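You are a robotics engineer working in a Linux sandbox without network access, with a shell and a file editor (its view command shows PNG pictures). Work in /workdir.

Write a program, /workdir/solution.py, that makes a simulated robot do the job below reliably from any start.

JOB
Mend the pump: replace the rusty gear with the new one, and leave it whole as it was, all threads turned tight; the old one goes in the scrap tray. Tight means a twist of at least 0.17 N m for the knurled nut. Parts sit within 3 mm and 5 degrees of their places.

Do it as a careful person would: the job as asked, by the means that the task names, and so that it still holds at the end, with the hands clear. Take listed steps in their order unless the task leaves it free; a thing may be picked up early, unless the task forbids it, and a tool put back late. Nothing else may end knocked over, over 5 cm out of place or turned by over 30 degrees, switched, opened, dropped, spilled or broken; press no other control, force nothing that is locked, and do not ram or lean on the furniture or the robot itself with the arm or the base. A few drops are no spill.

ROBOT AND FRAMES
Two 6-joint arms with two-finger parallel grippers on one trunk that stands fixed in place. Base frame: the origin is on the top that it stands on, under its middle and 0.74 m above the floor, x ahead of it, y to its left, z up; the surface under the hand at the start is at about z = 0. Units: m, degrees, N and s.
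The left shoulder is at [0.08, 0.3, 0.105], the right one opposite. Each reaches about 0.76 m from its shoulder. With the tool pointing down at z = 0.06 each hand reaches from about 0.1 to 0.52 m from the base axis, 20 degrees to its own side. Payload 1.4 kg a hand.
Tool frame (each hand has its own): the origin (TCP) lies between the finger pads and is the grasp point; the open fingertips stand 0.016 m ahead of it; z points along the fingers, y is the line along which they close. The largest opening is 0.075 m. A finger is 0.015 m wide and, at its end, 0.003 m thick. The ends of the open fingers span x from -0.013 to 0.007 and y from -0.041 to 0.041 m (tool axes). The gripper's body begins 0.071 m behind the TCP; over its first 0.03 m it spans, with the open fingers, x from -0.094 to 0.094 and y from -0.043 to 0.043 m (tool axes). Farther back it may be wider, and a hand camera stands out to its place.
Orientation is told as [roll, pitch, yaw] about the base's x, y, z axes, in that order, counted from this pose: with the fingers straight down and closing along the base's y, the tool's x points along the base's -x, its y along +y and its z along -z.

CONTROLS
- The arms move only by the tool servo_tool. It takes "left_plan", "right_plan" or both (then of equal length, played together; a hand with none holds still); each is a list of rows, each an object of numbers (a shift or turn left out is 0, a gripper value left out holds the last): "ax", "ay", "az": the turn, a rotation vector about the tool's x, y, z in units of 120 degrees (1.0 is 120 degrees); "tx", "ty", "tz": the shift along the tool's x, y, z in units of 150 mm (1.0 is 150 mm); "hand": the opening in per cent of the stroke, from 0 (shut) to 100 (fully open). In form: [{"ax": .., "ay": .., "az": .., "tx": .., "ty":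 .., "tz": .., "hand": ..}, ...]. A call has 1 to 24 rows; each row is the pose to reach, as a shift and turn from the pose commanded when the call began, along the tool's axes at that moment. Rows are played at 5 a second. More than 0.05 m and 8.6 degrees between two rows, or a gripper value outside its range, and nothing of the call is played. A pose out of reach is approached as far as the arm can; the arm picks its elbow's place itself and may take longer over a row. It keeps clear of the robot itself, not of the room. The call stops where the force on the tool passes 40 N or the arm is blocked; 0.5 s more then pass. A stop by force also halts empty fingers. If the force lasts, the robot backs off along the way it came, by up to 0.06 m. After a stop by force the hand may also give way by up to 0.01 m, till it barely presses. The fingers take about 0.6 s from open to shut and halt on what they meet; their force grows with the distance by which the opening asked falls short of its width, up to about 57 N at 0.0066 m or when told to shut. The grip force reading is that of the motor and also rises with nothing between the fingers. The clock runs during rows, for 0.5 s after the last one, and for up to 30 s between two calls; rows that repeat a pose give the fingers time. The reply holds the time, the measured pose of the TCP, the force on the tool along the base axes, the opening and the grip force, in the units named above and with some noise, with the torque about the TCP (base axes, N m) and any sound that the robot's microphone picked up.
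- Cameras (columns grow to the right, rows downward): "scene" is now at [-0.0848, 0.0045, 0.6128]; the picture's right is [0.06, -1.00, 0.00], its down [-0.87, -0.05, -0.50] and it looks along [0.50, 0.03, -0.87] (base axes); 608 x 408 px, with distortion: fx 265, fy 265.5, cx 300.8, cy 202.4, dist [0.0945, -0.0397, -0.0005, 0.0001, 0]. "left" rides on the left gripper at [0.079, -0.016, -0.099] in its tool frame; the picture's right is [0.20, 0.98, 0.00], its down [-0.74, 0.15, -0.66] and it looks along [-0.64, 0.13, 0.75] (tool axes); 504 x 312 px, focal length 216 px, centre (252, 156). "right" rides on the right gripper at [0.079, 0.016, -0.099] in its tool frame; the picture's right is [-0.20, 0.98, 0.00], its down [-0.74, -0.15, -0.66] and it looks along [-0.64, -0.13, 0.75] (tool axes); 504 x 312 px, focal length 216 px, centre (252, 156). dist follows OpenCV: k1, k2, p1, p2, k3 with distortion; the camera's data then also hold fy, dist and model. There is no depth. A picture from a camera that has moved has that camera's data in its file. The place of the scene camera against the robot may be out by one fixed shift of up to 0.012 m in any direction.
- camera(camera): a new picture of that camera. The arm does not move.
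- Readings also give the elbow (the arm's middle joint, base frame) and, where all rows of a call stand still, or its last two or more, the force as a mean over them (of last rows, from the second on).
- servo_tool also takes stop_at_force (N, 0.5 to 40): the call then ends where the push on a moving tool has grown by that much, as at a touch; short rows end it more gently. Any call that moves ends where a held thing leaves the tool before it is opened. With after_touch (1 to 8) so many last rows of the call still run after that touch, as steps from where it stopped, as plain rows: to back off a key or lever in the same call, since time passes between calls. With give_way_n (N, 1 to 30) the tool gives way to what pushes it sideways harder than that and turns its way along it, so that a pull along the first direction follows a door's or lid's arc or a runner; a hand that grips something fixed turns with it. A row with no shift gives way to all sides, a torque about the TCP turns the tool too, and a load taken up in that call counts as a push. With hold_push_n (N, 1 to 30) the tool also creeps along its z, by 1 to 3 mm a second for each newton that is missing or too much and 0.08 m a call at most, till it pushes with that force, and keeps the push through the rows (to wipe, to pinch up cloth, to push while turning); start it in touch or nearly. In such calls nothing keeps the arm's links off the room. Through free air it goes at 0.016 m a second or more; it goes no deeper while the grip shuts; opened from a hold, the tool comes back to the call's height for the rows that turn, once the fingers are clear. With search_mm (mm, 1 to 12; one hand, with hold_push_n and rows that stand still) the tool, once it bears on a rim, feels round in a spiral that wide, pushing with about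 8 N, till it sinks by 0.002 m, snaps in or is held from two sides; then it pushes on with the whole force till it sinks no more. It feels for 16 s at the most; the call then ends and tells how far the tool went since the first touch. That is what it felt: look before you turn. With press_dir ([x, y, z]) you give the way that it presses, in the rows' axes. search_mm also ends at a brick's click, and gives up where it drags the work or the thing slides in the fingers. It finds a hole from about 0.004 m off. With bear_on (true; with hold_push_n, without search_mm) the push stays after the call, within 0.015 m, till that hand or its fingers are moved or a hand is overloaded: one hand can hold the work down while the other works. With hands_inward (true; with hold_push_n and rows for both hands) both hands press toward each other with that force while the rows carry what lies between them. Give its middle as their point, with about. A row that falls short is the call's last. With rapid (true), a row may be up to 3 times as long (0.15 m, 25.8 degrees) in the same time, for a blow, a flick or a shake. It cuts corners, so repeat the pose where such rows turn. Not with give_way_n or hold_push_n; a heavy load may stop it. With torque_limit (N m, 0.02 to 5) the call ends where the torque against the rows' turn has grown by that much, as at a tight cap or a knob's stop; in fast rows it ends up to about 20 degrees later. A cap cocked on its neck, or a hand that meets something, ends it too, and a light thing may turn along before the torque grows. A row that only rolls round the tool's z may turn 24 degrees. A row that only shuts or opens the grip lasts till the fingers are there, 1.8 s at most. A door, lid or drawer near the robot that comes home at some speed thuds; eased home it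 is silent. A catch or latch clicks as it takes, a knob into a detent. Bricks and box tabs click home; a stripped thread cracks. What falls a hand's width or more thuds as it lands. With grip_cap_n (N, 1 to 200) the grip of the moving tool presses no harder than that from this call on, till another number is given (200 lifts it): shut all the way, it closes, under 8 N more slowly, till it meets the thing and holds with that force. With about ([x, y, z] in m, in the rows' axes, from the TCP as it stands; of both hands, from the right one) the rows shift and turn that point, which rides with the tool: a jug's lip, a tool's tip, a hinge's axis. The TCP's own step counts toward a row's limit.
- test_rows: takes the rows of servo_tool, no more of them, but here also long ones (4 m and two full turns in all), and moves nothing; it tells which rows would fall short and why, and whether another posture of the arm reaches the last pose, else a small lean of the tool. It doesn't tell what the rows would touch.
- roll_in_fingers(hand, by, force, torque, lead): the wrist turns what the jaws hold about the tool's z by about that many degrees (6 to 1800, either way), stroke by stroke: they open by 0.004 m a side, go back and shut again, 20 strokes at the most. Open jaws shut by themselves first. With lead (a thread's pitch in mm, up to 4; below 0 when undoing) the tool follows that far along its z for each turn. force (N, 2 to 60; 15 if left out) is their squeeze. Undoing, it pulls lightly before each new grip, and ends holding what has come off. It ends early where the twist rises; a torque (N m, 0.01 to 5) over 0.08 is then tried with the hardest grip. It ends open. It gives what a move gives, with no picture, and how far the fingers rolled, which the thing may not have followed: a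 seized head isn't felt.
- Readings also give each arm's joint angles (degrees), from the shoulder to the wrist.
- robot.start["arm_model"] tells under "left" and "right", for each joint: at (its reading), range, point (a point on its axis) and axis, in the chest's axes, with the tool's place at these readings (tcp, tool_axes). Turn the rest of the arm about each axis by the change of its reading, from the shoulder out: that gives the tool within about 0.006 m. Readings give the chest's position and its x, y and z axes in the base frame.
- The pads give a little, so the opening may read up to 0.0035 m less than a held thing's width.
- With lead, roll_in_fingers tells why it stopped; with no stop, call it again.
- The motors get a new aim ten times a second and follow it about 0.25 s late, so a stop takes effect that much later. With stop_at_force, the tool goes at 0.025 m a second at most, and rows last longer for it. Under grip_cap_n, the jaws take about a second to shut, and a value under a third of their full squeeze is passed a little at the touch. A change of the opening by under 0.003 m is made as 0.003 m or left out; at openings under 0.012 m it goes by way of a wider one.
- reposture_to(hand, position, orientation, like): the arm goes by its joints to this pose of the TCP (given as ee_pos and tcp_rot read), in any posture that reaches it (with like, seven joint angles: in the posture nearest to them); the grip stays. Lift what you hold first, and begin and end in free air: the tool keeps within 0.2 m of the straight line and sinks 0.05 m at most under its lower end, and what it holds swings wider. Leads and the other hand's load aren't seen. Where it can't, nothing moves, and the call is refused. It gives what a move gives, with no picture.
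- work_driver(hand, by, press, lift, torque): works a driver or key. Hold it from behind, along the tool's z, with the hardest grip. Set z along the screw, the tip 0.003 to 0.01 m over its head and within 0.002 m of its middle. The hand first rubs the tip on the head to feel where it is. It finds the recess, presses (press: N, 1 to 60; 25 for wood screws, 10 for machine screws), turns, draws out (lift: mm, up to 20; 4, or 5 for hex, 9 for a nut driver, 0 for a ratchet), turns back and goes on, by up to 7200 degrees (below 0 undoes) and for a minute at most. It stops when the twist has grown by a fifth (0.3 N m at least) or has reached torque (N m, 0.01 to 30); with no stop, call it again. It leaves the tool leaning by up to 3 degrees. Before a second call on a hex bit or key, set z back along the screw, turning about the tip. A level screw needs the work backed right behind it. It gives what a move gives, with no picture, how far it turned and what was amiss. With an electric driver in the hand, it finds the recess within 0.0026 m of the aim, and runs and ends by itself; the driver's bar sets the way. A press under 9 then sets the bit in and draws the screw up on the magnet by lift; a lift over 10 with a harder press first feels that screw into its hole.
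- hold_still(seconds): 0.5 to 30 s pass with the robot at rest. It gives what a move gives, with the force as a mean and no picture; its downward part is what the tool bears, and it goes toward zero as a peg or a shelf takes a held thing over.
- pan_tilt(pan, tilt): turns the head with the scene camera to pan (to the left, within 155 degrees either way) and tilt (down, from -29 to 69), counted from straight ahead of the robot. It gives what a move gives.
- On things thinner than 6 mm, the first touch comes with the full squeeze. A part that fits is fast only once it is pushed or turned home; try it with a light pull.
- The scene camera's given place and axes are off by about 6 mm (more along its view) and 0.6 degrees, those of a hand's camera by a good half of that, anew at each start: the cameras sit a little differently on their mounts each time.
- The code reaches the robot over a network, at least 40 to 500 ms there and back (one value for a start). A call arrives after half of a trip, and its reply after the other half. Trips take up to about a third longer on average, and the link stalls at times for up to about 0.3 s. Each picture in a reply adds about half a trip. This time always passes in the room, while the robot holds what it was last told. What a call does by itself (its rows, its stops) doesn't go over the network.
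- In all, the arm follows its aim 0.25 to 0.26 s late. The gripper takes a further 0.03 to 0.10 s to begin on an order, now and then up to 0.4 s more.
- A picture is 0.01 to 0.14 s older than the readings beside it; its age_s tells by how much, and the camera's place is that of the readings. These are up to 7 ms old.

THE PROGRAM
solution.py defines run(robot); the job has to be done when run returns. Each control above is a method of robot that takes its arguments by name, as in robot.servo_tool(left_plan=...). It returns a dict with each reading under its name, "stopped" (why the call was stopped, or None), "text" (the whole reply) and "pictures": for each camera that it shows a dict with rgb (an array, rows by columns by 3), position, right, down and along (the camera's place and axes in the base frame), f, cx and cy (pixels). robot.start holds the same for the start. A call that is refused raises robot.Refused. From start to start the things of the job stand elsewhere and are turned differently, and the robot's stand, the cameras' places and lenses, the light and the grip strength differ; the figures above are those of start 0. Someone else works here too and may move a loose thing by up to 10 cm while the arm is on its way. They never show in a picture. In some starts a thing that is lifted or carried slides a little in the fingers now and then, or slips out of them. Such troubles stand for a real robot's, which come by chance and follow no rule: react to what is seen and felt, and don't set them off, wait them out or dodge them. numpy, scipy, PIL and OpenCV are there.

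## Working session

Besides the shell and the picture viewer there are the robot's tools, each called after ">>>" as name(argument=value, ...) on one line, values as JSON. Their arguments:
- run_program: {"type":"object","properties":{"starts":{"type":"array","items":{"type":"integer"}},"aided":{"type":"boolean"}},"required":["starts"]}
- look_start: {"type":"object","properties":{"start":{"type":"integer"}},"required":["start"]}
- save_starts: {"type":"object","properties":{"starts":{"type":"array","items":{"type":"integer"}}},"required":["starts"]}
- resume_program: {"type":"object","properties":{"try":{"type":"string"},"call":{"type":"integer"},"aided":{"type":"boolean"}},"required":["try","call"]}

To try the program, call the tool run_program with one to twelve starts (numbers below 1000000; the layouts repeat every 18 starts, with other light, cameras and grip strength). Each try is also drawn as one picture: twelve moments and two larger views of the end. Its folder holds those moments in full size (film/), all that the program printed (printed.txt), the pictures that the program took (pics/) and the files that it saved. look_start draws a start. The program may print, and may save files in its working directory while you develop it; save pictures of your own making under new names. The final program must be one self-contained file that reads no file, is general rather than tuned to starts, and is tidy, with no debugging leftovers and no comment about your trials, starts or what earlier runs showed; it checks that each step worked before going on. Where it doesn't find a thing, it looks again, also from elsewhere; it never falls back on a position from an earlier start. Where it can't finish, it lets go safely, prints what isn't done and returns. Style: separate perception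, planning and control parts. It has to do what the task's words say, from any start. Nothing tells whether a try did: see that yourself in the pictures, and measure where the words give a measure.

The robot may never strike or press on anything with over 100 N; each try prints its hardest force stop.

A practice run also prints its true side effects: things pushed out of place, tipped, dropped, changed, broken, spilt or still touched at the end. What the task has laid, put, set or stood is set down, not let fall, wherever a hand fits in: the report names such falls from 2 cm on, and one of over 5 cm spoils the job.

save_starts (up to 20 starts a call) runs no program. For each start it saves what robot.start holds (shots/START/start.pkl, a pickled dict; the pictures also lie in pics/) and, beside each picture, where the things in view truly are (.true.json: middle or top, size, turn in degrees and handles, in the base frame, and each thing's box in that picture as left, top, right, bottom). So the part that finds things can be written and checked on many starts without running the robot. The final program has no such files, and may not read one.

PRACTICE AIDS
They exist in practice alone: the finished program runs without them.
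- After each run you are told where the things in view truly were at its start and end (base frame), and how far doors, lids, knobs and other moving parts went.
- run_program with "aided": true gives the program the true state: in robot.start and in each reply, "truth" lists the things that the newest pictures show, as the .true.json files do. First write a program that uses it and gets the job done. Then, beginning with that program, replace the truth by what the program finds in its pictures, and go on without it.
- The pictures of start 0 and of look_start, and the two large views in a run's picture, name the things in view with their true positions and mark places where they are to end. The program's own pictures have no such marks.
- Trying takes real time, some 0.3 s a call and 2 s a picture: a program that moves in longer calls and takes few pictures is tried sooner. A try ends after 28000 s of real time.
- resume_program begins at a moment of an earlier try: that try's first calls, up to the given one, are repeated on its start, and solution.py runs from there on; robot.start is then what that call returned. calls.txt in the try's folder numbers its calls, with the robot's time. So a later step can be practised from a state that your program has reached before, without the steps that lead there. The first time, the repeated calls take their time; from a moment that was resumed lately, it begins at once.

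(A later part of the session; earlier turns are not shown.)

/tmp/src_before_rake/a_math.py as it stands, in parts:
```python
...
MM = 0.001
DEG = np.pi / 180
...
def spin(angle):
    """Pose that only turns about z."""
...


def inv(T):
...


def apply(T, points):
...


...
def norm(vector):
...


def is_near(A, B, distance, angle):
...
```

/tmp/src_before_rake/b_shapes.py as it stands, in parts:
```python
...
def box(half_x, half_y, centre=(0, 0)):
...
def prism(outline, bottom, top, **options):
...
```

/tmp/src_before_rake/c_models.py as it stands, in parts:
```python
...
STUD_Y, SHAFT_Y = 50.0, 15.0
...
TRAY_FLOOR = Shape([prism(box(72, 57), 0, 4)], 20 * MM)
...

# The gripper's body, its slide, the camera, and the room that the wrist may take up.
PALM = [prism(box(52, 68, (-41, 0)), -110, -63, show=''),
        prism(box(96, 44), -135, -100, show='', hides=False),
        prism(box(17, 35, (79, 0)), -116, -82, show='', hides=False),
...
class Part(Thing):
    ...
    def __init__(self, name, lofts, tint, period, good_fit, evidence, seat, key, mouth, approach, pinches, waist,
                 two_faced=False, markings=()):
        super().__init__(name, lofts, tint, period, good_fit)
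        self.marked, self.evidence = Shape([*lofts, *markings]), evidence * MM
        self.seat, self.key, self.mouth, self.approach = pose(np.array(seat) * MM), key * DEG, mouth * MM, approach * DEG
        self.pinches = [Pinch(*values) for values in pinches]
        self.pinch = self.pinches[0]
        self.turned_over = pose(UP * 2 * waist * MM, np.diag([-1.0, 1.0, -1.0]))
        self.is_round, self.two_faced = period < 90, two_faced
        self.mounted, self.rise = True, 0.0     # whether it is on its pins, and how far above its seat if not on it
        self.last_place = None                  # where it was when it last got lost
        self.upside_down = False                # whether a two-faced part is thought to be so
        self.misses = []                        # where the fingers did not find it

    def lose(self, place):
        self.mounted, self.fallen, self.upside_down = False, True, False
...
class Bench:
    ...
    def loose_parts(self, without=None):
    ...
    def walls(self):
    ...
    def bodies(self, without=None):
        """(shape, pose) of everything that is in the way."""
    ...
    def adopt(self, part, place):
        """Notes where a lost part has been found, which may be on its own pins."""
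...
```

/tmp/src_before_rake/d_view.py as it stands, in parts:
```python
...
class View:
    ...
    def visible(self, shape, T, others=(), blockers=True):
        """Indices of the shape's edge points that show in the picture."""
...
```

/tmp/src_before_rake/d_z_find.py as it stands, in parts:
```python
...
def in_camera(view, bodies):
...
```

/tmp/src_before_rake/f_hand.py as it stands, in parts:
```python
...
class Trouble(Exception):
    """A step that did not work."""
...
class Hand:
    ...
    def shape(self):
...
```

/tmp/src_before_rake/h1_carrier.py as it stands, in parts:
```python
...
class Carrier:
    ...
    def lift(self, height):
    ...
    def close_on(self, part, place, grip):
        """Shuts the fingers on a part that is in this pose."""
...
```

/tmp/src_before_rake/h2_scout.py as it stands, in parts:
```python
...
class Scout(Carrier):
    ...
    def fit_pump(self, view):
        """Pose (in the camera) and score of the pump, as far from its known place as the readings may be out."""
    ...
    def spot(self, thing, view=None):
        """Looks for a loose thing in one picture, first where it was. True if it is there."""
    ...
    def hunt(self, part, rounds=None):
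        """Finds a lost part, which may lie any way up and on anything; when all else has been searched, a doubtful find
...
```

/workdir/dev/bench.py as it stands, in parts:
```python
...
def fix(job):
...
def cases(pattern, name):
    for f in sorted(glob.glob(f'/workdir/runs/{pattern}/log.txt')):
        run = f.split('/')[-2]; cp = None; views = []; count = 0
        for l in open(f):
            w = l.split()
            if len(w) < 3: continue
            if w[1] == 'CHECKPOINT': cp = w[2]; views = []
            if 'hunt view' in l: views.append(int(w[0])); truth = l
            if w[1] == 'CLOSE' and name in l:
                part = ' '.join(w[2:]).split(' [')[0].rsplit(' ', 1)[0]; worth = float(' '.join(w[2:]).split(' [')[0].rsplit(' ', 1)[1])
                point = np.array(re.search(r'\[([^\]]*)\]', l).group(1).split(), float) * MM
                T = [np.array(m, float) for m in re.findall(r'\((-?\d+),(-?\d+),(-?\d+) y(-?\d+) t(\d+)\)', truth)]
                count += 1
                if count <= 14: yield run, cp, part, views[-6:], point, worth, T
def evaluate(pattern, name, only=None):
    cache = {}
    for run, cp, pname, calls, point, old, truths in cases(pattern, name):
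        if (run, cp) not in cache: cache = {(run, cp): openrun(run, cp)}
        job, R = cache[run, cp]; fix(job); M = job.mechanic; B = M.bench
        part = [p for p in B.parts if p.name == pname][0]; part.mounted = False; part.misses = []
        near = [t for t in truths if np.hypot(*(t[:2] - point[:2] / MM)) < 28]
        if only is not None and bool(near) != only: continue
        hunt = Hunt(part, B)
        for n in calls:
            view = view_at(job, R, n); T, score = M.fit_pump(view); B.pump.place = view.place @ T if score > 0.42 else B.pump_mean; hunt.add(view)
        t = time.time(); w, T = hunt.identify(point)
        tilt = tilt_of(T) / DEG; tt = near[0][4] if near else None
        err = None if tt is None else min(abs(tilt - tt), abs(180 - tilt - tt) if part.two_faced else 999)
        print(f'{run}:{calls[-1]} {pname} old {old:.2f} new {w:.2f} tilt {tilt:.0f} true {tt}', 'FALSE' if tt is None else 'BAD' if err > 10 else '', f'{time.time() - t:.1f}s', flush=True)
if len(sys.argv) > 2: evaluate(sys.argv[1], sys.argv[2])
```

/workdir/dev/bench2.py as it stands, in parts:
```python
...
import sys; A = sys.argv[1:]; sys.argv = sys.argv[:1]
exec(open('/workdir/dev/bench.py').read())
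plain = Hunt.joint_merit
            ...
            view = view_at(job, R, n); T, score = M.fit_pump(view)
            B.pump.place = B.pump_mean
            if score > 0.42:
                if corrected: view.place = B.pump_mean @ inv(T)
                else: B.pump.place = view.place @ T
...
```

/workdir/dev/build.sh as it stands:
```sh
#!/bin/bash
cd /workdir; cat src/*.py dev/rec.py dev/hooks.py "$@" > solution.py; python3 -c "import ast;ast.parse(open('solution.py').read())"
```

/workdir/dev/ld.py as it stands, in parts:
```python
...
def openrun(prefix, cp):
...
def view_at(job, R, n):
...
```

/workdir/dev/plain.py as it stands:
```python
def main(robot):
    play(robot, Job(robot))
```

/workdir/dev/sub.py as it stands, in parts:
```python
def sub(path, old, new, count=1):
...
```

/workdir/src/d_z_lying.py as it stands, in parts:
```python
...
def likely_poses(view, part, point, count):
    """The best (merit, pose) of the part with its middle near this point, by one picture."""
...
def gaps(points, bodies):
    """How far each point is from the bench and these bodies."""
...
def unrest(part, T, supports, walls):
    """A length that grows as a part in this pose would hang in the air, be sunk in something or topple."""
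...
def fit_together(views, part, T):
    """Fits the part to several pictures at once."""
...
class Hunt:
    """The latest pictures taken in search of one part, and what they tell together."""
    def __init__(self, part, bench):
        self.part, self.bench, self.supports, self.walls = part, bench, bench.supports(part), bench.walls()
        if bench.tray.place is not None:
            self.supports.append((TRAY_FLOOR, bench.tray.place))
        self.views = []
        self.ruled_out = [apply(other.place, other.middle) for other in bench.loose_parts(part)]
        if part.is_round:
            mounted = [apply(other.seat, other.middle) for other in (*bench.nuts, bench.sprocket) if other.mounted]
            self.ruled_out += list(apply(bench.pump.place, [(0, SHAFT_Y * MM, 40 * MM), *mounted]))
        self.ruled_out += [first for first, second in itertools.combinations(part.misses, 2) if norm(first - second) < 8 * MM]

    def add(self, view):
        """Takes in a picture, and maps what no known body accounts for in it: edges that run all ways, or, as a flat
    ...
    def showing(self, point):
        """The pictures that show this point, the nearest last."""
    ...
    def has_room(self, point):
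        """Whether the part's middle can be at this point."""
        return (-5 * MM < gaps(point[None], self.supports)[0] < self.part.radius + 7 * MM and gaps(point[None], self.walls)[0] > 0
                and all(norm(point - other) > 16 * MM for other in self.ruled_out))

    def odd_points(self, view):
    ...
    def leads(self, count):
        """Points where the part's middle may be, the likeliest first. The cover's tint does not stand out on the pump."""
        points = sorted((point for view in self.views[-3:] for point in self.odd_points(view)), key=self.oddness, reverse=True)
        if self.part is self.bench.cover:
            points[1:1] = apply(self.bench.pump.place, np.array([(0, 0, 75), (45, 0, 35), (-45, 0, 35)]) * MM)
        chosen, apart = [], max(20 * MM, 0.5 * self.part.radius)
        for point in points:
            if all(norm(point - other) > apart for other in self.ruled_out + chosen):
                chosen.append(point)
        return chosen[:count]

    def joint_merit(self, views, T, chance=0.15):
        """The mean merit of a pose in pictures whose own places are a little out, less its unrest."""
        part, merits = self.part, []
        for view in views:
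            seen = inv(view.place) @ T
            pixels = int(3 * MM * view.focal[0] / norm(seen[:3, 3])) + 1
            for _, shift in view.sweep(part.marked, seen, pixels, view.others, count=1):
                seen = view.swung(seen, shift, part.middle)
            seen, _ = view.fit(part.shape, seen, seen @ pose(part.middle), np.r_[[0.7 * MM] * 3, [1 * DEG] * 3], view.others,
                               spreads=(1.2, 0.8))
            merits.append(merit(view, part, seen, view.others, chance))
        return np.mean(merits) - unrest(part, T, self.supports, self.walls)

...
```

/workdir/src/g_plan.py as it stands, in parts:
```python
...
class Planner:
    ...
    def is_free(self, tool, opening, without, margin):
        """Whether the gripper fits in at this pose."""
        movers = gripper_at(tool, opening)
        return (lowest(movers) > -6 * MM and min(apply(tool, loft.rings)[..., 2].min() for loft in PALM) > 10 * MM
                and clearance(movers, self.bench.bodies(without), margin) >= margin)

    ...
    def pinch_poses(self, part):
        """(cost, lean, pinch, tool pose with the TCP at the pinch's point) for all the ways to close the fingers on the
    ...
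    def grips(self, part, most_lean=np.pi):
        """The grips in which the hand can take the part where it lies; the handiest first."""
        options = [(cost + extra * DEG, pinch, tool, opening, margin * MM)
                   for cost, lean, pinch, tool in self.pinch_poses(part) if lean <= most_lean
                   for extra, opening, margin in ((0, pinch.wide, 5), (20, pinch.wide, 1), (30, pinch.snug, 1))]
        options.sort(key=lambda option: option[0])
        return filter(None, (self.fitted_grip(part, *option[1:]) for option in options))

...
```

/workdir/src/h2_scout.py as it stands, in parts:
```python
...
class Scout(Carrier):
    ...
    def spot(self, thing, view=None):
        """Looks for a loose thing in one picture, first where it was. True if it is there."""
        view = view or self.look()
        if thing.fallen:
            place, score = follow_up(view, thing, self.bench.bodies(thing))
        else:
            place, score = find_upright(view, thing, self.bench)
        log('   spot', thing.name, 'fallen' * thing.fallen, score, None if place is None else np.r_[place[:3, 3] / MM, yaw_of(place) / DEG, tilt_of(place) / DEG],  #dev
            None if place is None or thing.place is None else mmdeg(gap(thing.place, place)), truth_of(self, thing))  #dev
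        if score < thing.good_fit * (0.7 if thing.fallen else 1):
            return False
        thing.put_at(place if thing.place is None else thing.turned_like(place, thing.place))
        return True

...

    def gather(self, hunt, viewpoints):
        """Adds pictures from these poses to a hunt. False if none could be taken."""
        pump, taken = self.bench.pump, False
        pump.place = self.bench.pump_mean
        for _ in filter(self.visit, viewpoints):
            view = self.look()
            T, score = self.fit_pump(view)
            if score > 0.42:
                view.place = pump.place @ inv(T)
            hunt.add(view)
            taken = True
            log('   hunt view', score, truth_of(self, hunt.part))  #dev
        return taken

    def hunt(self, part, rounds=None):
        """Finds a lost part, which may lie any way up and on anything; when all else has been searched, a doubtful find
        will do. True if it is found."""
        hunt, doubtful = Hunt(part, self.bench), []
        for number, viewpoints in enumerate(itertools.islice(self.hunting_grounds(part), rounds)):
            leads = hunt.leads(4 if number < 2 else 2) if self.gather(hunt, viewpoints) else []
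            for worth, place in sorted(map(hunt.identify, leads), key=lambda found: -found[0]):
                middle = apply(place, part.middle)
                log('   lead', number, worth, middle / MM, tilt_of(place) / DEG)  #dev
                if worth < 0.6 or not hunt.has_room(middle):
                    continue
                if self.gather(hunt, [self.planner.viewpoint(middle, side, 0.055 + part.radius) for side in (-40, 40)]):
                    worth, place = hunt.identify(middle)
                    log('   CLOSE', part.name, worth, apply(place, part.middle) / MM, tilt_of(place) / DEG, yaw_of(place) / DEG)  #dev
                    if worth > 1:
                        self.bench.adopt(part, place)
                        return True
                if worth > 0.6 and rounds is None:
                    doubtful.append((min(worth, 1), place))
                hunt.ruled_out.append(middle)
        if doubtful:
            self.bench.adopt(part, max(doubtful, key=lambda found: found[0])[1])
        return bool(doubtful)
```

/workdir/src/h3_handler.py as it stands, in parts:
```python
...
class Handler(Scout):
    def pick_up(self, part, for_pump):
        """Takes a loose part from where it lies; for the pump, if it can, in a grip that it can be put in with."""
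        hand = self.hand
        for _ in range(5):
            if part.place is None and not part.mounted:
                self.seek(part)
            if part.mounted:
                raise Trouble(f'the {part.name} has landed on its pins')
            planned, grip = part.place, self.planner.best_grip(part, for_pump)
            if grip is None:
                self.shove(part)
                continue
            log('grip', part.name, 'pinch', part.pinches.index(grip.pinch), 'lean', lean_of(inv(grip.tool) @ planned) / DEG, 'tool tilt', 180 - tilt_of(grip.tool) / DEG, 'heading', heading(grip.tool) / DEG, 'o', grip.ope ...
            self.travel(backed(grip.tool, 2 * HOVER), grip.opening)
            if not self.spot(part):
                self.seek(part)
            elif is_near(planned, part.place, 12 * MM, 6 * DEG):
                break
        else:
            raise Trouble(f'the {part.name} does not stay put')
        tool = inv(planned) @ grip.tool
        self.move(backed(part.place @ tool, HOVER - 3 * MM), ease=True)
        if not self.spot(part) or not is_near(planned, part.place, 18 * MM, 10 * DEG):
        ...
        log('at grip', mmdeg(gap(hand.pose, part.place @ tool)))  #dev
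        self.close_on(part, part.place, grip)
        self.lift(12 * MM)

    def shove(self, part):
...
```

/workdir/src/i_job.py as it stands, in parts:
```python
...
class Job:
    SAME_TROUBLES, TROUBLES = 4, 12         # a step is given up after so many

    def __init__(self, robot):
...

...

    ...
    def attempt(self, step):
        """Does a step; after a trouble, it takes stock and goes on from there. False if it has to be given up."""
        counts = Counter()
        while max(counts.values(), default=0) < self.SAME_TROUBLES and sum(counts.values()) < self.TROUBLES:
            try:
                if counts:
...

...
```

```bash
cd /workdir
python3 - <<'E'
import sys; sys.path.insert(0,'dev')
from sub import sub
sub('src/c_models.py','''# The gripper's body, its slide, the camera, and the room that the wrist may take up.
PALM = [prism(box(52, 68, (-41, 0)), -110, -63, show=''),
''','''# The gripper's body, its rear rail, its slide, the camera, and the room that the wrist may take up.
PALM = [prism(box(52, 68, (-41, 0)), -110, -63, show=''),
        prism(box(12, 68, (-84, 0)), -63, -48, show=''),
''')
sub('src/g_plan.py',"for loft in PALM) > 10 * MM","for loft in PALM) > 5 * MM")
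sub('src/c_models.py','''        self.misses = []                        # where the fingers did not find it
''','''        self.misses = []                        # where the fingers did not find it
        self.bad_grips = []                     # tool poses in which the hand could not take it
''')
sub('src/g_plan.py','''                   for cost, lean, pinch, tool in self.pinch_poses(part) if lean <= most_lean
''','''                   for cost, lean, pinch, tool in self.pinch_poses(part)
                   if lean <= most_lean and not any(is_near(tool, bad, 30 * MM, 20 * DEG) for bad in part.bad_grips)
''')
sub('src/h3_handler.py','''        self.close_on(part, part.place, grip)
        self.lift(12 * MM)
''','''        part.bad_grips.append(hand.pose)
        if (inv(hand.pose) @ part.place @ tool)[2, 3] > 6 * MM:
            raise Trouble(f'something is in the way at the {part.name}')
        self.close_on(part, part.place, grip)
        part.bad_grips.clear()
        self.lift(12 * MM)
''')
sub('src/h2_scout.py',"(0.7 if thing.fallen else 1)","(0.55 if thing.fallen else 1)")
sub('src/d_z_lying.py','''        self.part, self.bench, self.supports, self.walls = part, bench, bench.supports(part), bench.walls()
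        if bench.tray.place is not None:
            self.supports.append((TRAY_FLOOR, bench.tray.place))
        self.views = []
        self.ruled_out = [apply(other.place, other.middle) for other in bench.loose_parts(part)]
        if part.is_round:
            mounted = [apply(other.seat, other.middle) for other in (*bench.nuts, bench.sprocket) if other.mounted]
            self.ruled_out += list(apply(bench.pump.place, [(0, SHAFT_Y * MM, 40 * MM), *mounted]))
        self.ruled_out += [first for first, second in itertools.combinations(part.misses, 2) if norm(first - second) < 8 * MM]
''','''        self.part, self.bench, self.views = part, bench, []
        self.ruled_out = [one for one, other in itertools.combinations(part.misses, 2) if norm(one - other) < 8 * MM]
        if part.is_round:
            mounted = [apply(other.seat, other.middle) for other in (*bench.nuts, bench.sprocket) if other.mounted]
            self.ruled_out += list(apply(bench.pump.place, [(0, SHAFT_Y * MM, 40 * MM), *mounted]))

    @property
    def supports(self):
        tray = self.bench.tray
        return self.bench.supports(self.part) + ([] if tray.place is None else [(TRAY_FLOOR, tray.place)])

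    @property
    def taken(self):
        """Points near which the part is not."""
        return self.ruled_out + [apply(other.place, other.middle) for other in self.bench.loose_parts(self.part)]
''')
sub('src/d_z_lying.py','''        return (-5 * MM < gaps(point[None], self.supports)[0] < self.part.radius + 7 * MM and gaps(point[None], self.walls)[0] > 0
                and all(norm(point - other) > 16 * MM for other in self.ruled_out))''','''        return (-5 * MM < gaps(point[None], self.supports)[0] < self.part.radius + 7 * MM
                and gaps(point[None], self.bench.walls())[0] > 0
                and all(norm(point - other) > 16 * MM for other in self.taken))''')
sub('src/d_z_lying.py',"for other in self.ruled_out + chosen):","for other in self.taken + chosen):")
sub('src/d_z_lying.py',"unrest(part, T, self.supports, self.walls)","unrest(part, T, self.supports, self.bench.walls())")
sub('src/h2_scout.py','''            hunt.add(view)
            taken = True
''','''            self.check_neighbours(hunt.part, view)
            hunt.add(view)
            taken = True
''')
sub('src/h2_scout.py','''    def gather(self, hunt, viewpoints):''','''    def check_neighbours(self, part, view):
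        """Renews the places of the other parts that stand in plain view; they may have been knocked aside."""
        for other in self.bench.loose_parts(part):
            seen = inv(view.place) @ other.place
            if not other.fallen and norm(seen[:3, 3]) < 0.22:
                others = in_camera(view, self.bench.bodies(other))
                if len(view.visible(other.shape, seen, others)) > 0.15 * len(other.shape.points):
                    self.spot(other, view)

    def gather(self, hunt, viewpoints):''')
sub('src/h2_scout.py','''        if doubtful:
            self.bench.adopt(part, max(doubtful, key=lambda found: found[0])[1])
''','''        part.misses.clear()
        if doubtful:
            self.bench.adopt(part, max(doubtful, key=lambda found: found[0])[1])
''')
sub('src/i_job.py','''    SAME_TROUBLES, TROUBLES = 4, 12         # a step is given up after so many
''','''    SAME_TROUBLES, TROUBLES, SECONDS = 4, 12, 2500      # a step is given up after so many
''')
sub('src/i_job.py','''        counts = Counter()
        while max(counts.values(), default=0) < self.SAME_TROUBLES and sum(counts.values()) < self.TROUBLES:
''','''        counts, deadline = Counter(), self.mechanic.hand.reply['clock'] + self.SECONDS
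        while (max(counts.values(), default=0) < self.SAME_TROUBLES and sum(counts.values()) < self.TROUBLES
               and self.mechanic.hand.reply['clock'] < deadline):
''')
s=open('dev/bench.py').read()
s=s.replace("B.pump.place = view.place @ T if score > 0.42 else B.pump_mean; hunt.add(view)","B.pump.place = B.pump_mean\n            if score > 0.42: view.place = B.pump.place @ inv(T)\n            hunt.add(view)").replace("if count <= 14:","if count <= 6:")
open('dev/bench.py','w').write(s)
E
dev/build.sh dev/plain.py; cat > /tmp/t.py <<'E'
exec(open('/workdir/dev/bench.py').read().replace("if len(sys.argv) > 2","if 0"))
job, R = openrun('043_start50','t3'); fix(job); M = job.mechanic; B = M.bench
for n in (322,324,326,328,330,332,334):
    v = view_at(job, R, n)
    print(n, [(o.name, round(norm((inv(v.place)@o.place)[:3,3]),2), round(len(v.visible(o.shape, inv(v.place)@o.place, in_camera(v,B.bodies(o))))/len(o.shape.points),2)) for o in B.loose_parts(B.nuts[0])])
    R.log = R.full[:n+1]; M.check_neighbours(B.nuts[0], v)
E
OMP_NUM_THREADS=1 python3 /tmp/t.py | cut -c1-200; cat dev/bench2.py | head -20
```

```text
322 [('rusty gear', 0.45, 0.0), ('second nut', 0.22, 0.09), ('sprocket', 0.24, 0.5)]
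324 [('rusty gear', 0.39, 0.06), ('second nut', 0.27, 0.24), ('sprocket', 0.25, 0.5)]
326 [('rusty gear', 0.3, 0.0), ('second nut', 0.29, 0.24), ('sprocket', 0.26, 0.5)]
328 [('rusty gear', 0.41, 0.21), ('second nut', 0.24, 0.0), ('sprocket', 0.23, 0.0)]
330 [('rusty gear', 0.46, 0.0), ('second nut', 0.27, 0.24), ('sprocket', 0.28, 0.5)]
332 [('rusty gear', 0.45, 0.0), ('second nut', 0.19, 0.2), ('sprocket', 0.21, 0.5)]
   spot second nut  0.7 [244.81 210.36   0.01  -0.33   0.01] [ 0.11 -0.59  0.45 -0.01  0.    0.09] T:(241,155,0 y-31 t90) (229,214,0 y-80 t0)
   spot sprocket  0.45 [246.24 183.78  -0.36  21.17   0.02] [-0.7  33.08 -1.13  0.01  0.02 22.26] T:(230,188,0 y-128 t0)
334 [('rusty gear', 0.38, 0.0), ('second nut', 0.22, 0.23), ('sprocket', 0.22, 0.5)]
   spot sprocket  0.44 [245.99 184.27  -0.51  -9.01   0.01] [-0.25  0.49 -0.15 -0.01  0.01 -0.18] T:(230,188,0 y-128 t0)
"""Variants of Hunt.identify on all logged close looks. usage: bench2.py pattern name out"""
import sys; A = sys.argv[1:]; sys.argv = sys.argv[:1]
exec(open('/workdir/dev/bench.py').read())
plain = Hunt.joint_merit
def swept(self, views, T, chance=0.15):
    part, merits = self.part, []
    for view in views:
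        seen = inv(view.place) @ T
        reach = int(3 * MM * view.focal[0] / norm(seen[:3, 3])) + 1
        for _, shift in view.sweep(part.marked, seen, reach, view.others, 1.2, 1):
            seen = view.swung(seen, shift, part.middle)
        seen, _ = view.fit(part.shape, seen, seen @ pose(part.middle), np.r_[[0.7 * MM] * 3, [1 * DEG] * 3], view.others, spreads=(1.2, 0.8))
        merits.append(merit(view, part, seen, view.others, chance))
    return np.mean(merits) - unrest(part, T, self.supports, self.walls)
cache = {}; rows = []
for run, cp, pname, calls, point, old, truths in cases(A[0], A[1]):
    try:
        if (run, cp) not in cache: cache = {(run, cp): openrun(run, cp)}
    except Exception as e: print(run, cp, e); continue
    job, R = cache[run, cp]; fix(job); M = job.mechanic; B = M.bench; M.held = None
```

```bash
cd /workdir && sed -i 's/norm(seen\[:3, 3\]) < 0.22:/norm(seen[:3, 3]) < 0.25:/' src/h2_scout.py && dev/build.sh dev/plain.py && cat > dev/bench3.py <<'E'
"""Candidate poses with their merits and gaps, for trying forms of unrest. usage: bench3.py out pattern..."""
import sys; A = sys.argv[1:]; sys.argv = sys.argv[:1]
exec(open('/workdir/dev/bench.py').read())
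real_unrest = unrest
def unrest(*a): return 0.0
cache = {}; rows = []
for pattern in A[1:]:
  seen_truth = Counter()
  for run, cp, pname, calls, point, old, truths in cases(pattern, ''):
    near = [t for t in truths if np.hypot(*(t[:2] - point[:2] / MM)) < 28]
    if not near or 'rusty' in pname: continue
    key = (run, pname, tuple(near[0][:2] // 3)); seen_truth[key] += 1
    if seen_truth[key] > 3: continue
    try:
        if (run, cp) not in cache: cache = {(run, cp): openrun(run, cp)}
        job, R = cache[run, cp]; fix(job); M = job.mechanic; B = M.bench; M.held = None
        part = [p for p in B.parts if p.name == pname][0]; part.mounted = False; part.misses = []
        hunt = Hunt(part, B); B.pump.place = B.pump_mean
        for n in calls:
            view = view_at(job, R, n); T, score = M.fit_pump(view)
            if score > 0.42: view.place = B.pump.place @ inv(T)
            hunt.add(view)
        views = hunt.showing(point)[-3:]
        poses = [fit_together(views, part, T) for view in views for _, T in likely_poses(view, part, point, 14 // len(views))]
        poses = [T for T in poses if hunt.has_room(apply(T, part.middle))]
        poses.sort(key=lambda T: real_unrest(part, T, hunt.supports, B.walls()) - hunt.joint_merit(views, T))
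        if not part.two_faced: poses += [fit_together(views, part, T @ spin(yaw) @ part.turned_over) for T in poses[:2] for yaw in (0, np.pi)]
        out = []
        for T in poses:
            P = apply(T, part.shape.skin); below = gaps(P, hunt.supports)
            out.append(dict(T=T, m15=hunt.joint_merit(views, T), m35=hunt.joint_merit(views, T, 0.35), P=P, below=below, around=np.minimum(below, gaps(P, B.walls()))))
        rows.append(dict(run=run, call=calls[-1], name=pname, truth=near[0], two=part.two_faced, evidence=part.evidence, poses=out))
    except Exception as e: print(run, cp, repr(e))
  pickle.dump(rows, open(A[0], 'wb'))
print(len(rows))
E
export OMP_NUM_THREADS=1; (python3 dev/bench3.py /tmp/b1.pkl '043_start*' '03[2-9]_start6*' '04[01]_start*' > /tmp/b1.txt 2>&1 &) ; python3 dev/bench3.py /tmp/b2.pkl '037_start*' '030_start*' '038*' > /tmp/b2.txt 2>&1; sleep 20; cat /tmp/b1.txt /tmp/b2.txt | tail
```

```text
041_start42 None FileNotFoundError(2, 'No such file or directory')
041_start42 None FileNotFoundError(2, 'No such file or directory')
43
64
```

```bash
cd /workdir && ls && wc -l src/* && cat dev/final.sh && cat dev/build.sh
```

```text
dev
pics
runs
shots
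solution.py
src
src_v1
start0
   115 src/a_math.py
   147 src/b_shapes.py
   334 src/c_models.py
   232 src/d_view.py
   179 src/d_z_find.py
   210 src/d_z_lying.py
   129 src/e_arm.py
   190 src/f_hand.py
   315 src/g_plan.py
   118 src/h1_carrier.py
   229 src/h2_scout.py
   144 src/h3_handler.py
   293 src/h4_mechanic.py
    69 src/i_job.py
  2704 total
#!/bin/bash
cd /workdir; cat src/*.py | grep -v '#dev$' > solution.py; python3 -c "import ast;ast.parse(open('solution.py').read())"
grep -n 'log(\|#dev\|truth\|open(' solution.py | grep -v 'np.log('; awk 'length > 125 {print FILENAME": "FNR": "length}' solution.py; wc -l solution.py
#!/bin/bash
cd /workdir; cat src/*.py dev/rec.py dev/hooks.py "$@" > solution.py; python3 -c "import ast;ast.parse(open('solution.py').read())"
```

```bash
cd /workdir && cat src/d_z_lying.py
```

```text
# ======================================================================================
# Perception: finding a part that has fallen and may lie any way up, on anything
# ======================================================================================

def attitudes(part):
    """Poses about the part's middle that coarsely cover all the ways it may lie."""
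    if part.is_round:
        phases = np.arange(3 if part.period else 1) * part.period / 3
        turns = [turn(UP * azimuth) @ turn([tilt, 0, 0]) @ turn(UP * phase)
                 for tilt in np.arange(0, 91 if part.two_faced else 181, 18) * DEG
                 for azimuth in np.linspace(0, 360 * DEG, int(18 * np.sin(tilt)) + 1, endpoint=False) for phase in phases]
    else:
        rolls = (0, 30, -30, 60, -60, 90) + (() if part.two_faced else (-90, 125, -125, 160, -160))
        leans = np.array([(0, roll, 0) for roll in rolls] + [(pitch, 0, 0) for pitch in (22, -22, 45, -45)]) * DEG
        turns = [turn(UP * yaw) @ turn(lean) for lean in leans for yaw in np.arange(0, part.period - 1e-6, 10 * DEG)]
    return [pose(rotation=rotation) @ pose(-part.middle) for rotation in turns]


def unexplained(view, bodies):
    """1 for the pixels that lie neither on the hand nor on an edge of a known body (these are in the camera)."""
    known = cv2.dilate(view.silhouette(view.blockers), np.ones((7, 7), np.uint8))
    for shape, T in bodies:
        index = view.visible(shape, T, [body for body in bodies if body[0] is not shape])
        ends = [view.project(apply(T, shape.points[index] + side * shape.steps[index])) for side in (-0.5, 0.5)]
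        cv2.polylines(known, np.round(np.stack(ends, 1)).astype(np.int32), False, 1, 4)
    return 1 - known


def merit(view, part, T, others=(), chance=0.15):
    """The length of the part's outline (T is in the camera) that has edges under it beyond what chance gives."""
    index = view.visible(part.marked, T, others)
    if len(index) < 8:
        return 0.0
    _, pixels, normals, weights = view.outline(part.marked, T, index)
    lengths = weights / part.marked.weights[index] * norm(T[:3, 3]) / view.focal[0]
    return (view.match(pixels, normals, 0.8)[1] - chance) @ lengths


def likely_poses(view, part, point, count):
    """The best (merit, pose) of the part with its middle near this point, by one picture."""
    guesses = [inv(view.place) @ pose(point) @ attitude for attitude in attitudes(part)]
    pixels = int((9 * MM + 0.35 * part.radius) * view.focal[0] / norm(point - view.place[:3, 3])) + 2
    hits = [(score, k, shift) for k, T in enumerate(guesses) for score, shift in view.sweep(part.marked, T, pixels, (), 1.5, 1)]
    fits = []
    for _, k, shift in sorted(hits, key=lambda hit: -hit[0])[:3 * count]:
        T = view.swung(guesses[k], shift, part.middle)
        T, _ = view.fit(part.shape, T, T @ pose(part.middle), np.r_[[8 * MM] * 3, [12 * DEG] * 3],
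                        spreads=(2.5, 2, 1.5, 1, 0.7, 0.7))
        fits.append((merit(view, part, T), view.place @ T))
    return sorted(fits, key=lambda fit: -fit[0])[:count]


def gaps(points, bodies):
    """How far each point is from the bench and these bodies."""
    return np.min([points[:, 2]] + [shape.distances(apply(inv(place), points)) for shape, place in bodies], 0)


def unrest(part, T, supports, walls):
    """A length that grows as a part in this pose would hang in the air, be sunk in something or topple."""
    points = apply(T, part.shape.skin)
    below = gaps(points, supports)
    around = np.minimum(below, gaps(points, walls))
    feet = cv2.convexHull((points[around < max(around.min(), 0) + 3 * MM, :2] / MM).astype(np.float32))
    overhang = -cv2.pointPolygonTest(feet, (points.mean(0)[:2] / MM).tolist(), True) * MM
    return 3 * max(0.0, max(below.min(), -around.min()) - 4.5 * MM) + np.clip(overhang, 0, 10 * MM)


def fit_together(views, part, T):
    """Fits the part to several pictures at once."""
    shape, backs = part.shape, [inv(view.place) for view in views]
    damping = np.diag(np.r_[[4 * MM] * 3, [8 * DEG] * 3] ** -2.0)
    for spread in (3.5, 2.5, 1.8, 1.3):
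        shown = [view.visible(shape, back @ T) for view, back in zip(views, backs)]
        for _ in range(3):
            frame = pose(apply(T, part.middle))
            stiffness, force = map(sum, zip(*(view.pull(shape, back @ T, index, back @ frame, spread)
                                              for view, back, index in zip(views, backs, shown))))
            T = frame @ twist_pose(np.linalg.solve(stiffness + damping, force)) @ inv(frame) @ T
    return T


def follow_up(view, part, bodies):
    """Pose and score of a part that lies, any way up, very near its known place."""
    expected, others = inv(view.place) @ part.place, in_camera(view, bodies)

    def fitter(T, shift):
        T = view.swung(T, shift, part.middle)
        return view.fit(part.shape, T, pose(apply(T, part.middle)), np.r_[[2.5 * MM] * 3, [2 * DEG] * 3], others)

    T, score = view.search(part.shape, [expected], 9, fitter, others, tries=2)
    return view.place @ T, score


class Hunt:
    """The latest pictures taken in search of one part, and what they tell together."""

    def __init__(self, part, bench):
        self.part, self.bench, self.views = part, bench, []
        self.ruled_out = [one for one, other in itertools.combinations(part.misses, 2) if norm(one - other) < 8 * MM]
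        if part.is_round:
            mounted = [apply(other.seat, other.middle) for other in (*bench.nuts, bench.sprocket) if other.mounted]
            self.ruled_out += list(apply(bench.pump.place, [(0, SHAFT_Y * MM, 40 * MM), *mounted]))

    @property
    def supports(self):
        tray = self.bench.tray
        return self.bench.supports(self.part) + ([] if tray.place is None else [(TRAY_FLOOR, tray.place)])

    @property
    def taken(self):
        """Points near which the part is not."""
        return self.ruled_out + [apply(other.place, other.middle) for other in self.bench.loose_parts(self.part)]

    def add(self, view):
        """Takes in a picture, and maps what no known body accounts for in it: edges that run all ways, or, as a flat
        part has few of them, its tint."""
        part, pump = self.part, self.bench.pump
        view.others = in_camera(view, self.bench.bodies(part))
        if part.is_round:
            xx, yy, xy = cv2.GaussianBlur(view.grain * unexplained(view, view.others)[..., None], (0, 0), 7).transpose(2, 0, 1)
            view.oddness = xx + yy - np.hypot(xx - yy, 2 * xy)
        else:
            alike = view.others[:1] if norm(part.tint - pump.tint) < 0.1 else []
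            tinted = likeness(view.colours, part.tint) * (1 - view.silhouette(view.blockers + alike))
            view.oddness = cv2.GaussianBlur(tinted, (0, 0), 14)
        self.views = self.views[-5:] + [view]

    @staticmethod
    def shows(view, point):
        seen = apply(inv(view.place), [point + UP * 6 * MM])
        return (0.03 < seen[0, 2] and norm(seen) < 0.42 and view.inside(view.project(seen), 10)[0]
                and not view.hidden(seen, view.blockers + view.others, -3 * MM)[0])

    def showing(self, point):
        """The pictures that show this point, the nearest last."""
        return sorted((view for view in self.views if self.shows(view, point)), key=lambda view: -norm(view.place[:3, 3] - point))

    def is_before_leaflet(self, view, point):
        leaflet, eye = self.bench.leaflet, view.place[:3, 3]
        behind = apply(inv(view.place), [point + 0.3 * (point - eye)])
        return leaflet.place is not None and view.hidden(behind, in_camera(view, [(leaflet.shape, leaflet.place)]), 0)[0]

    def has_room(self, point):
        """Whether the part's middle can be at this point."""
        return (-5 * MM < gaps(point[None], self.supports)[0] < self.part.radius + 7 * MM
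                and gaps(point[None], self.bench.walls())[0] > 0
                and all(norm(point - other) > 16 * MM for other in self.taken))

    def odd_points(self, view):
        """Points behind the odd spots of a picture at which a small thing could lie."""
        eye = view.place[:3, 3]
        rows, columns = np.nonzero((view.oddness >= cv2.dilate(view.oddness, np.ones((15, 15)))) & (view.oddness > 0.12))
        points = [eye + ray * (z - eye[2]) / ray[2] for ray in view.rays(np.c_[columns, rows]) @ view.place[:3, :3].T
                  for z in np.array([12, 24, 38, 55, 70, 85]) * MM if ray[2] < -0.2]
        return [point for point in points if self.has_room(point) and self.shows(view, point)]

    def oddness(self, point):
        values = [view.sample(view.oddness, view.project(apply(inv(view.place), [point])))[0] for view in self.showing(point)]
        return np.exp(np.mean(np.log(np.maximum(values + [0.1], 0.02))))

    def leads(self, count):
        """Points where the part's middle may be, the likeliest first. The cover's tint does not stand out on the pump."""
        points = sorted((point for view in self.views[-3:] for point in self.odd_points(view)), key=self.oddness, reverse=True)
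        if self.part is self.bench.cover:
            points[1:1] = apply(self.bench.pump.place, np.array([(0, 0, 75), (45, 0, 35), (-45, 0, 35)]) * MM)
        chosen, apart = [], max(20 * MM, 0.5 * self.part.radius)
        for point in points:
            if all(norm(point - other) > apart for other in self.taken + chosen):
                chosen.append(point)
        return chosen[:count]

    def joint_merit(self, views, T, chance=0.15):
        """The mean merit of a pose in pictures whose own places are a little out, less its unrest."""
        part, merits = self.part, []
        for view in views:
            seen = inv(view.place) @ T
            pixels = int(3 * MM * view.focal[0] / norm(seen[:3, 3])) + 1
            for _, shift in view.sweep(part.marked, seen, pixels, view.others, count=1):
                seen = view.swung(seen, shift, part.middle)
            seen, _ = view.fit(part.shape, seen, seen @ pose(part.middle), np.r_[[0.7 * MM] * 3, [1 * DEG] * 3], view.others,
                               spreads=(1.2, 0.8))
            merits.append(merit(view, part, seen, view.others, chance))
        return np.mean(merits) - unrest(part, T, self.supports, self.bench.walls())

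    def worth(self, views, T):
        """Over 1 where the pictures leave no doubt that the part is in this pose. The drawings on the leaflet have many
        edges that fit by chance."""
        part, middle = self.part, apply(T, self.part.middle)
        tints = [tint for view in views if (tint := view.tint_of(part.shape, inv(view.place) @ T)) is not None]
        if not tints or not self.has_room(middle):
            return 0.0
        chance = 0.3 if all(self.is_before_leaflet(view, middle) for view in views) else 0.15
        return self.joint_merit(views, T, chance) / part.evidence * (1 if norm(np.median(tints, 0) - part.tint) < 0.21 else 0.4)

    def identify(self, point):
        """Worth and pose of the part near this point."""
        part, views = self.part, self.showing(point)[-3:]
        poses = [fit_together(views, part, T) for view in views for _, T in likely_poses(view, part, point, 14 // len(views))]
        poses = [T for T in poses if self.has_room(apply(T, part.middle))]
        if not poses:
            return 0.0, pose(point)
        poses.sort(key=lambda T: -self.joint_merit(views, T))
        if part.two_faced:
            T = poses[0] if poses[0][2, 2] > 0 else poses[0] @ part.turned_over
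        else:
            rivals = [fit_together(views, part, T @ spin(yaw) @ part.turned_over) for T in poses[:2] for yaw in (0, np.pi)]
            T = max(poses[:2] + rivals, key=lambda T: self.joint_merit(views, T, 0.35))
        return self.worth(views, T), T
```

```bash
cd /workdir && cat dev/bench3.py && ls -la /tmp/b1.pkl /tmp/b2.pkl
```

```text
"""Candidate poses with their merits and gaps, for trying forms of unrest. usage: bench3.py out pattern..."""
import sys; A = sys.argv[1:]; sys.argv = sys.argv[:1]
exec(open('/workdir/dev/bench.py').read())
real_unrest = unrest
def unrest(*a): return 0.0
cache = {}; rows = []
for pattern in A[1:]:
  seen_truth = Counter()
  for run, cp, pname, calls, point, old, truths in cases(pattern, ''):
    near = [t for t in truths if np.hypot(*(t[:2] - point[:2] / MM)) < 28]
    if not near or 'rusty' in pname: continue
    key = (run, pname, tuple(near[0][:2] // 3)); seen_truth[key] += 1
    if seen_truth[key] > 3: continue
    try:
        if (run, cp) not in cache: cache = {(run, cp): openrun(run, cp)}
        job, R = cache[run, cp]; fix(job); M = job.mechanic; B = M.bench; M.held = None
        part = [p for p in B.parts if p.name == pname][0]; part.mounted = False; part.misses = []
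        hunt = Hunt(part, B); B.pump.place = B.pump_mean
        for n in calls:
            view = view_at(job, R, n); T, score = M.fit_pump(view)
            if score > 0.42: view.place = B.pump.place @ inv(T)
            hunt.add(view)
        views = hunt.showing(point)[-3:]
        poses = [fit_together(views, part, T) for view in views for _, T in likely_poses(view, part, point, 14 // len(views))]
        poses = [T for T in poses if hunt.has_room(apply(T, part.middle))]
        poses.sort(key=lambda T: real_unrest(part, T, hunt.supports, B.walls()) - hunt.joint_merit(views, T))
        if not part.two_faced: poses += [fit_together(views, part, T @ spin(yaw) @ part.turned_over) for T in poses[:2] for yaw in (0, np.pi)]
        out = []
        for T in poses:
            P = apply(T, part.shape.skin); below = gaps(P, hunt.supports)
            out.append(dict(T=T, m15=hunt.joint_merit(views, T), m35=hunt.joint_merit(views, T, 0.35), P=P, below=below, around=np.minimum(below, gaps(P, B.walls()))))
        rows.append(dict(run=run, call=calls[-1], name=pname, truth=near[0], two=part.two_faced, evidence=part.evidence, poses=out))
    except Exception as e: print(run, cp, repr(e))
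  pickle.dump(rows, open(A[0], 'wb'))
print(len(rows))
-rw-r--r-- 1 agent agent  6318525 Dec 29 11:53 /tmp/b1.pkl
-rw-r--r-- 1 agent agent 10284929 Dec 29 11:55 /tmp/b2.pkl
```

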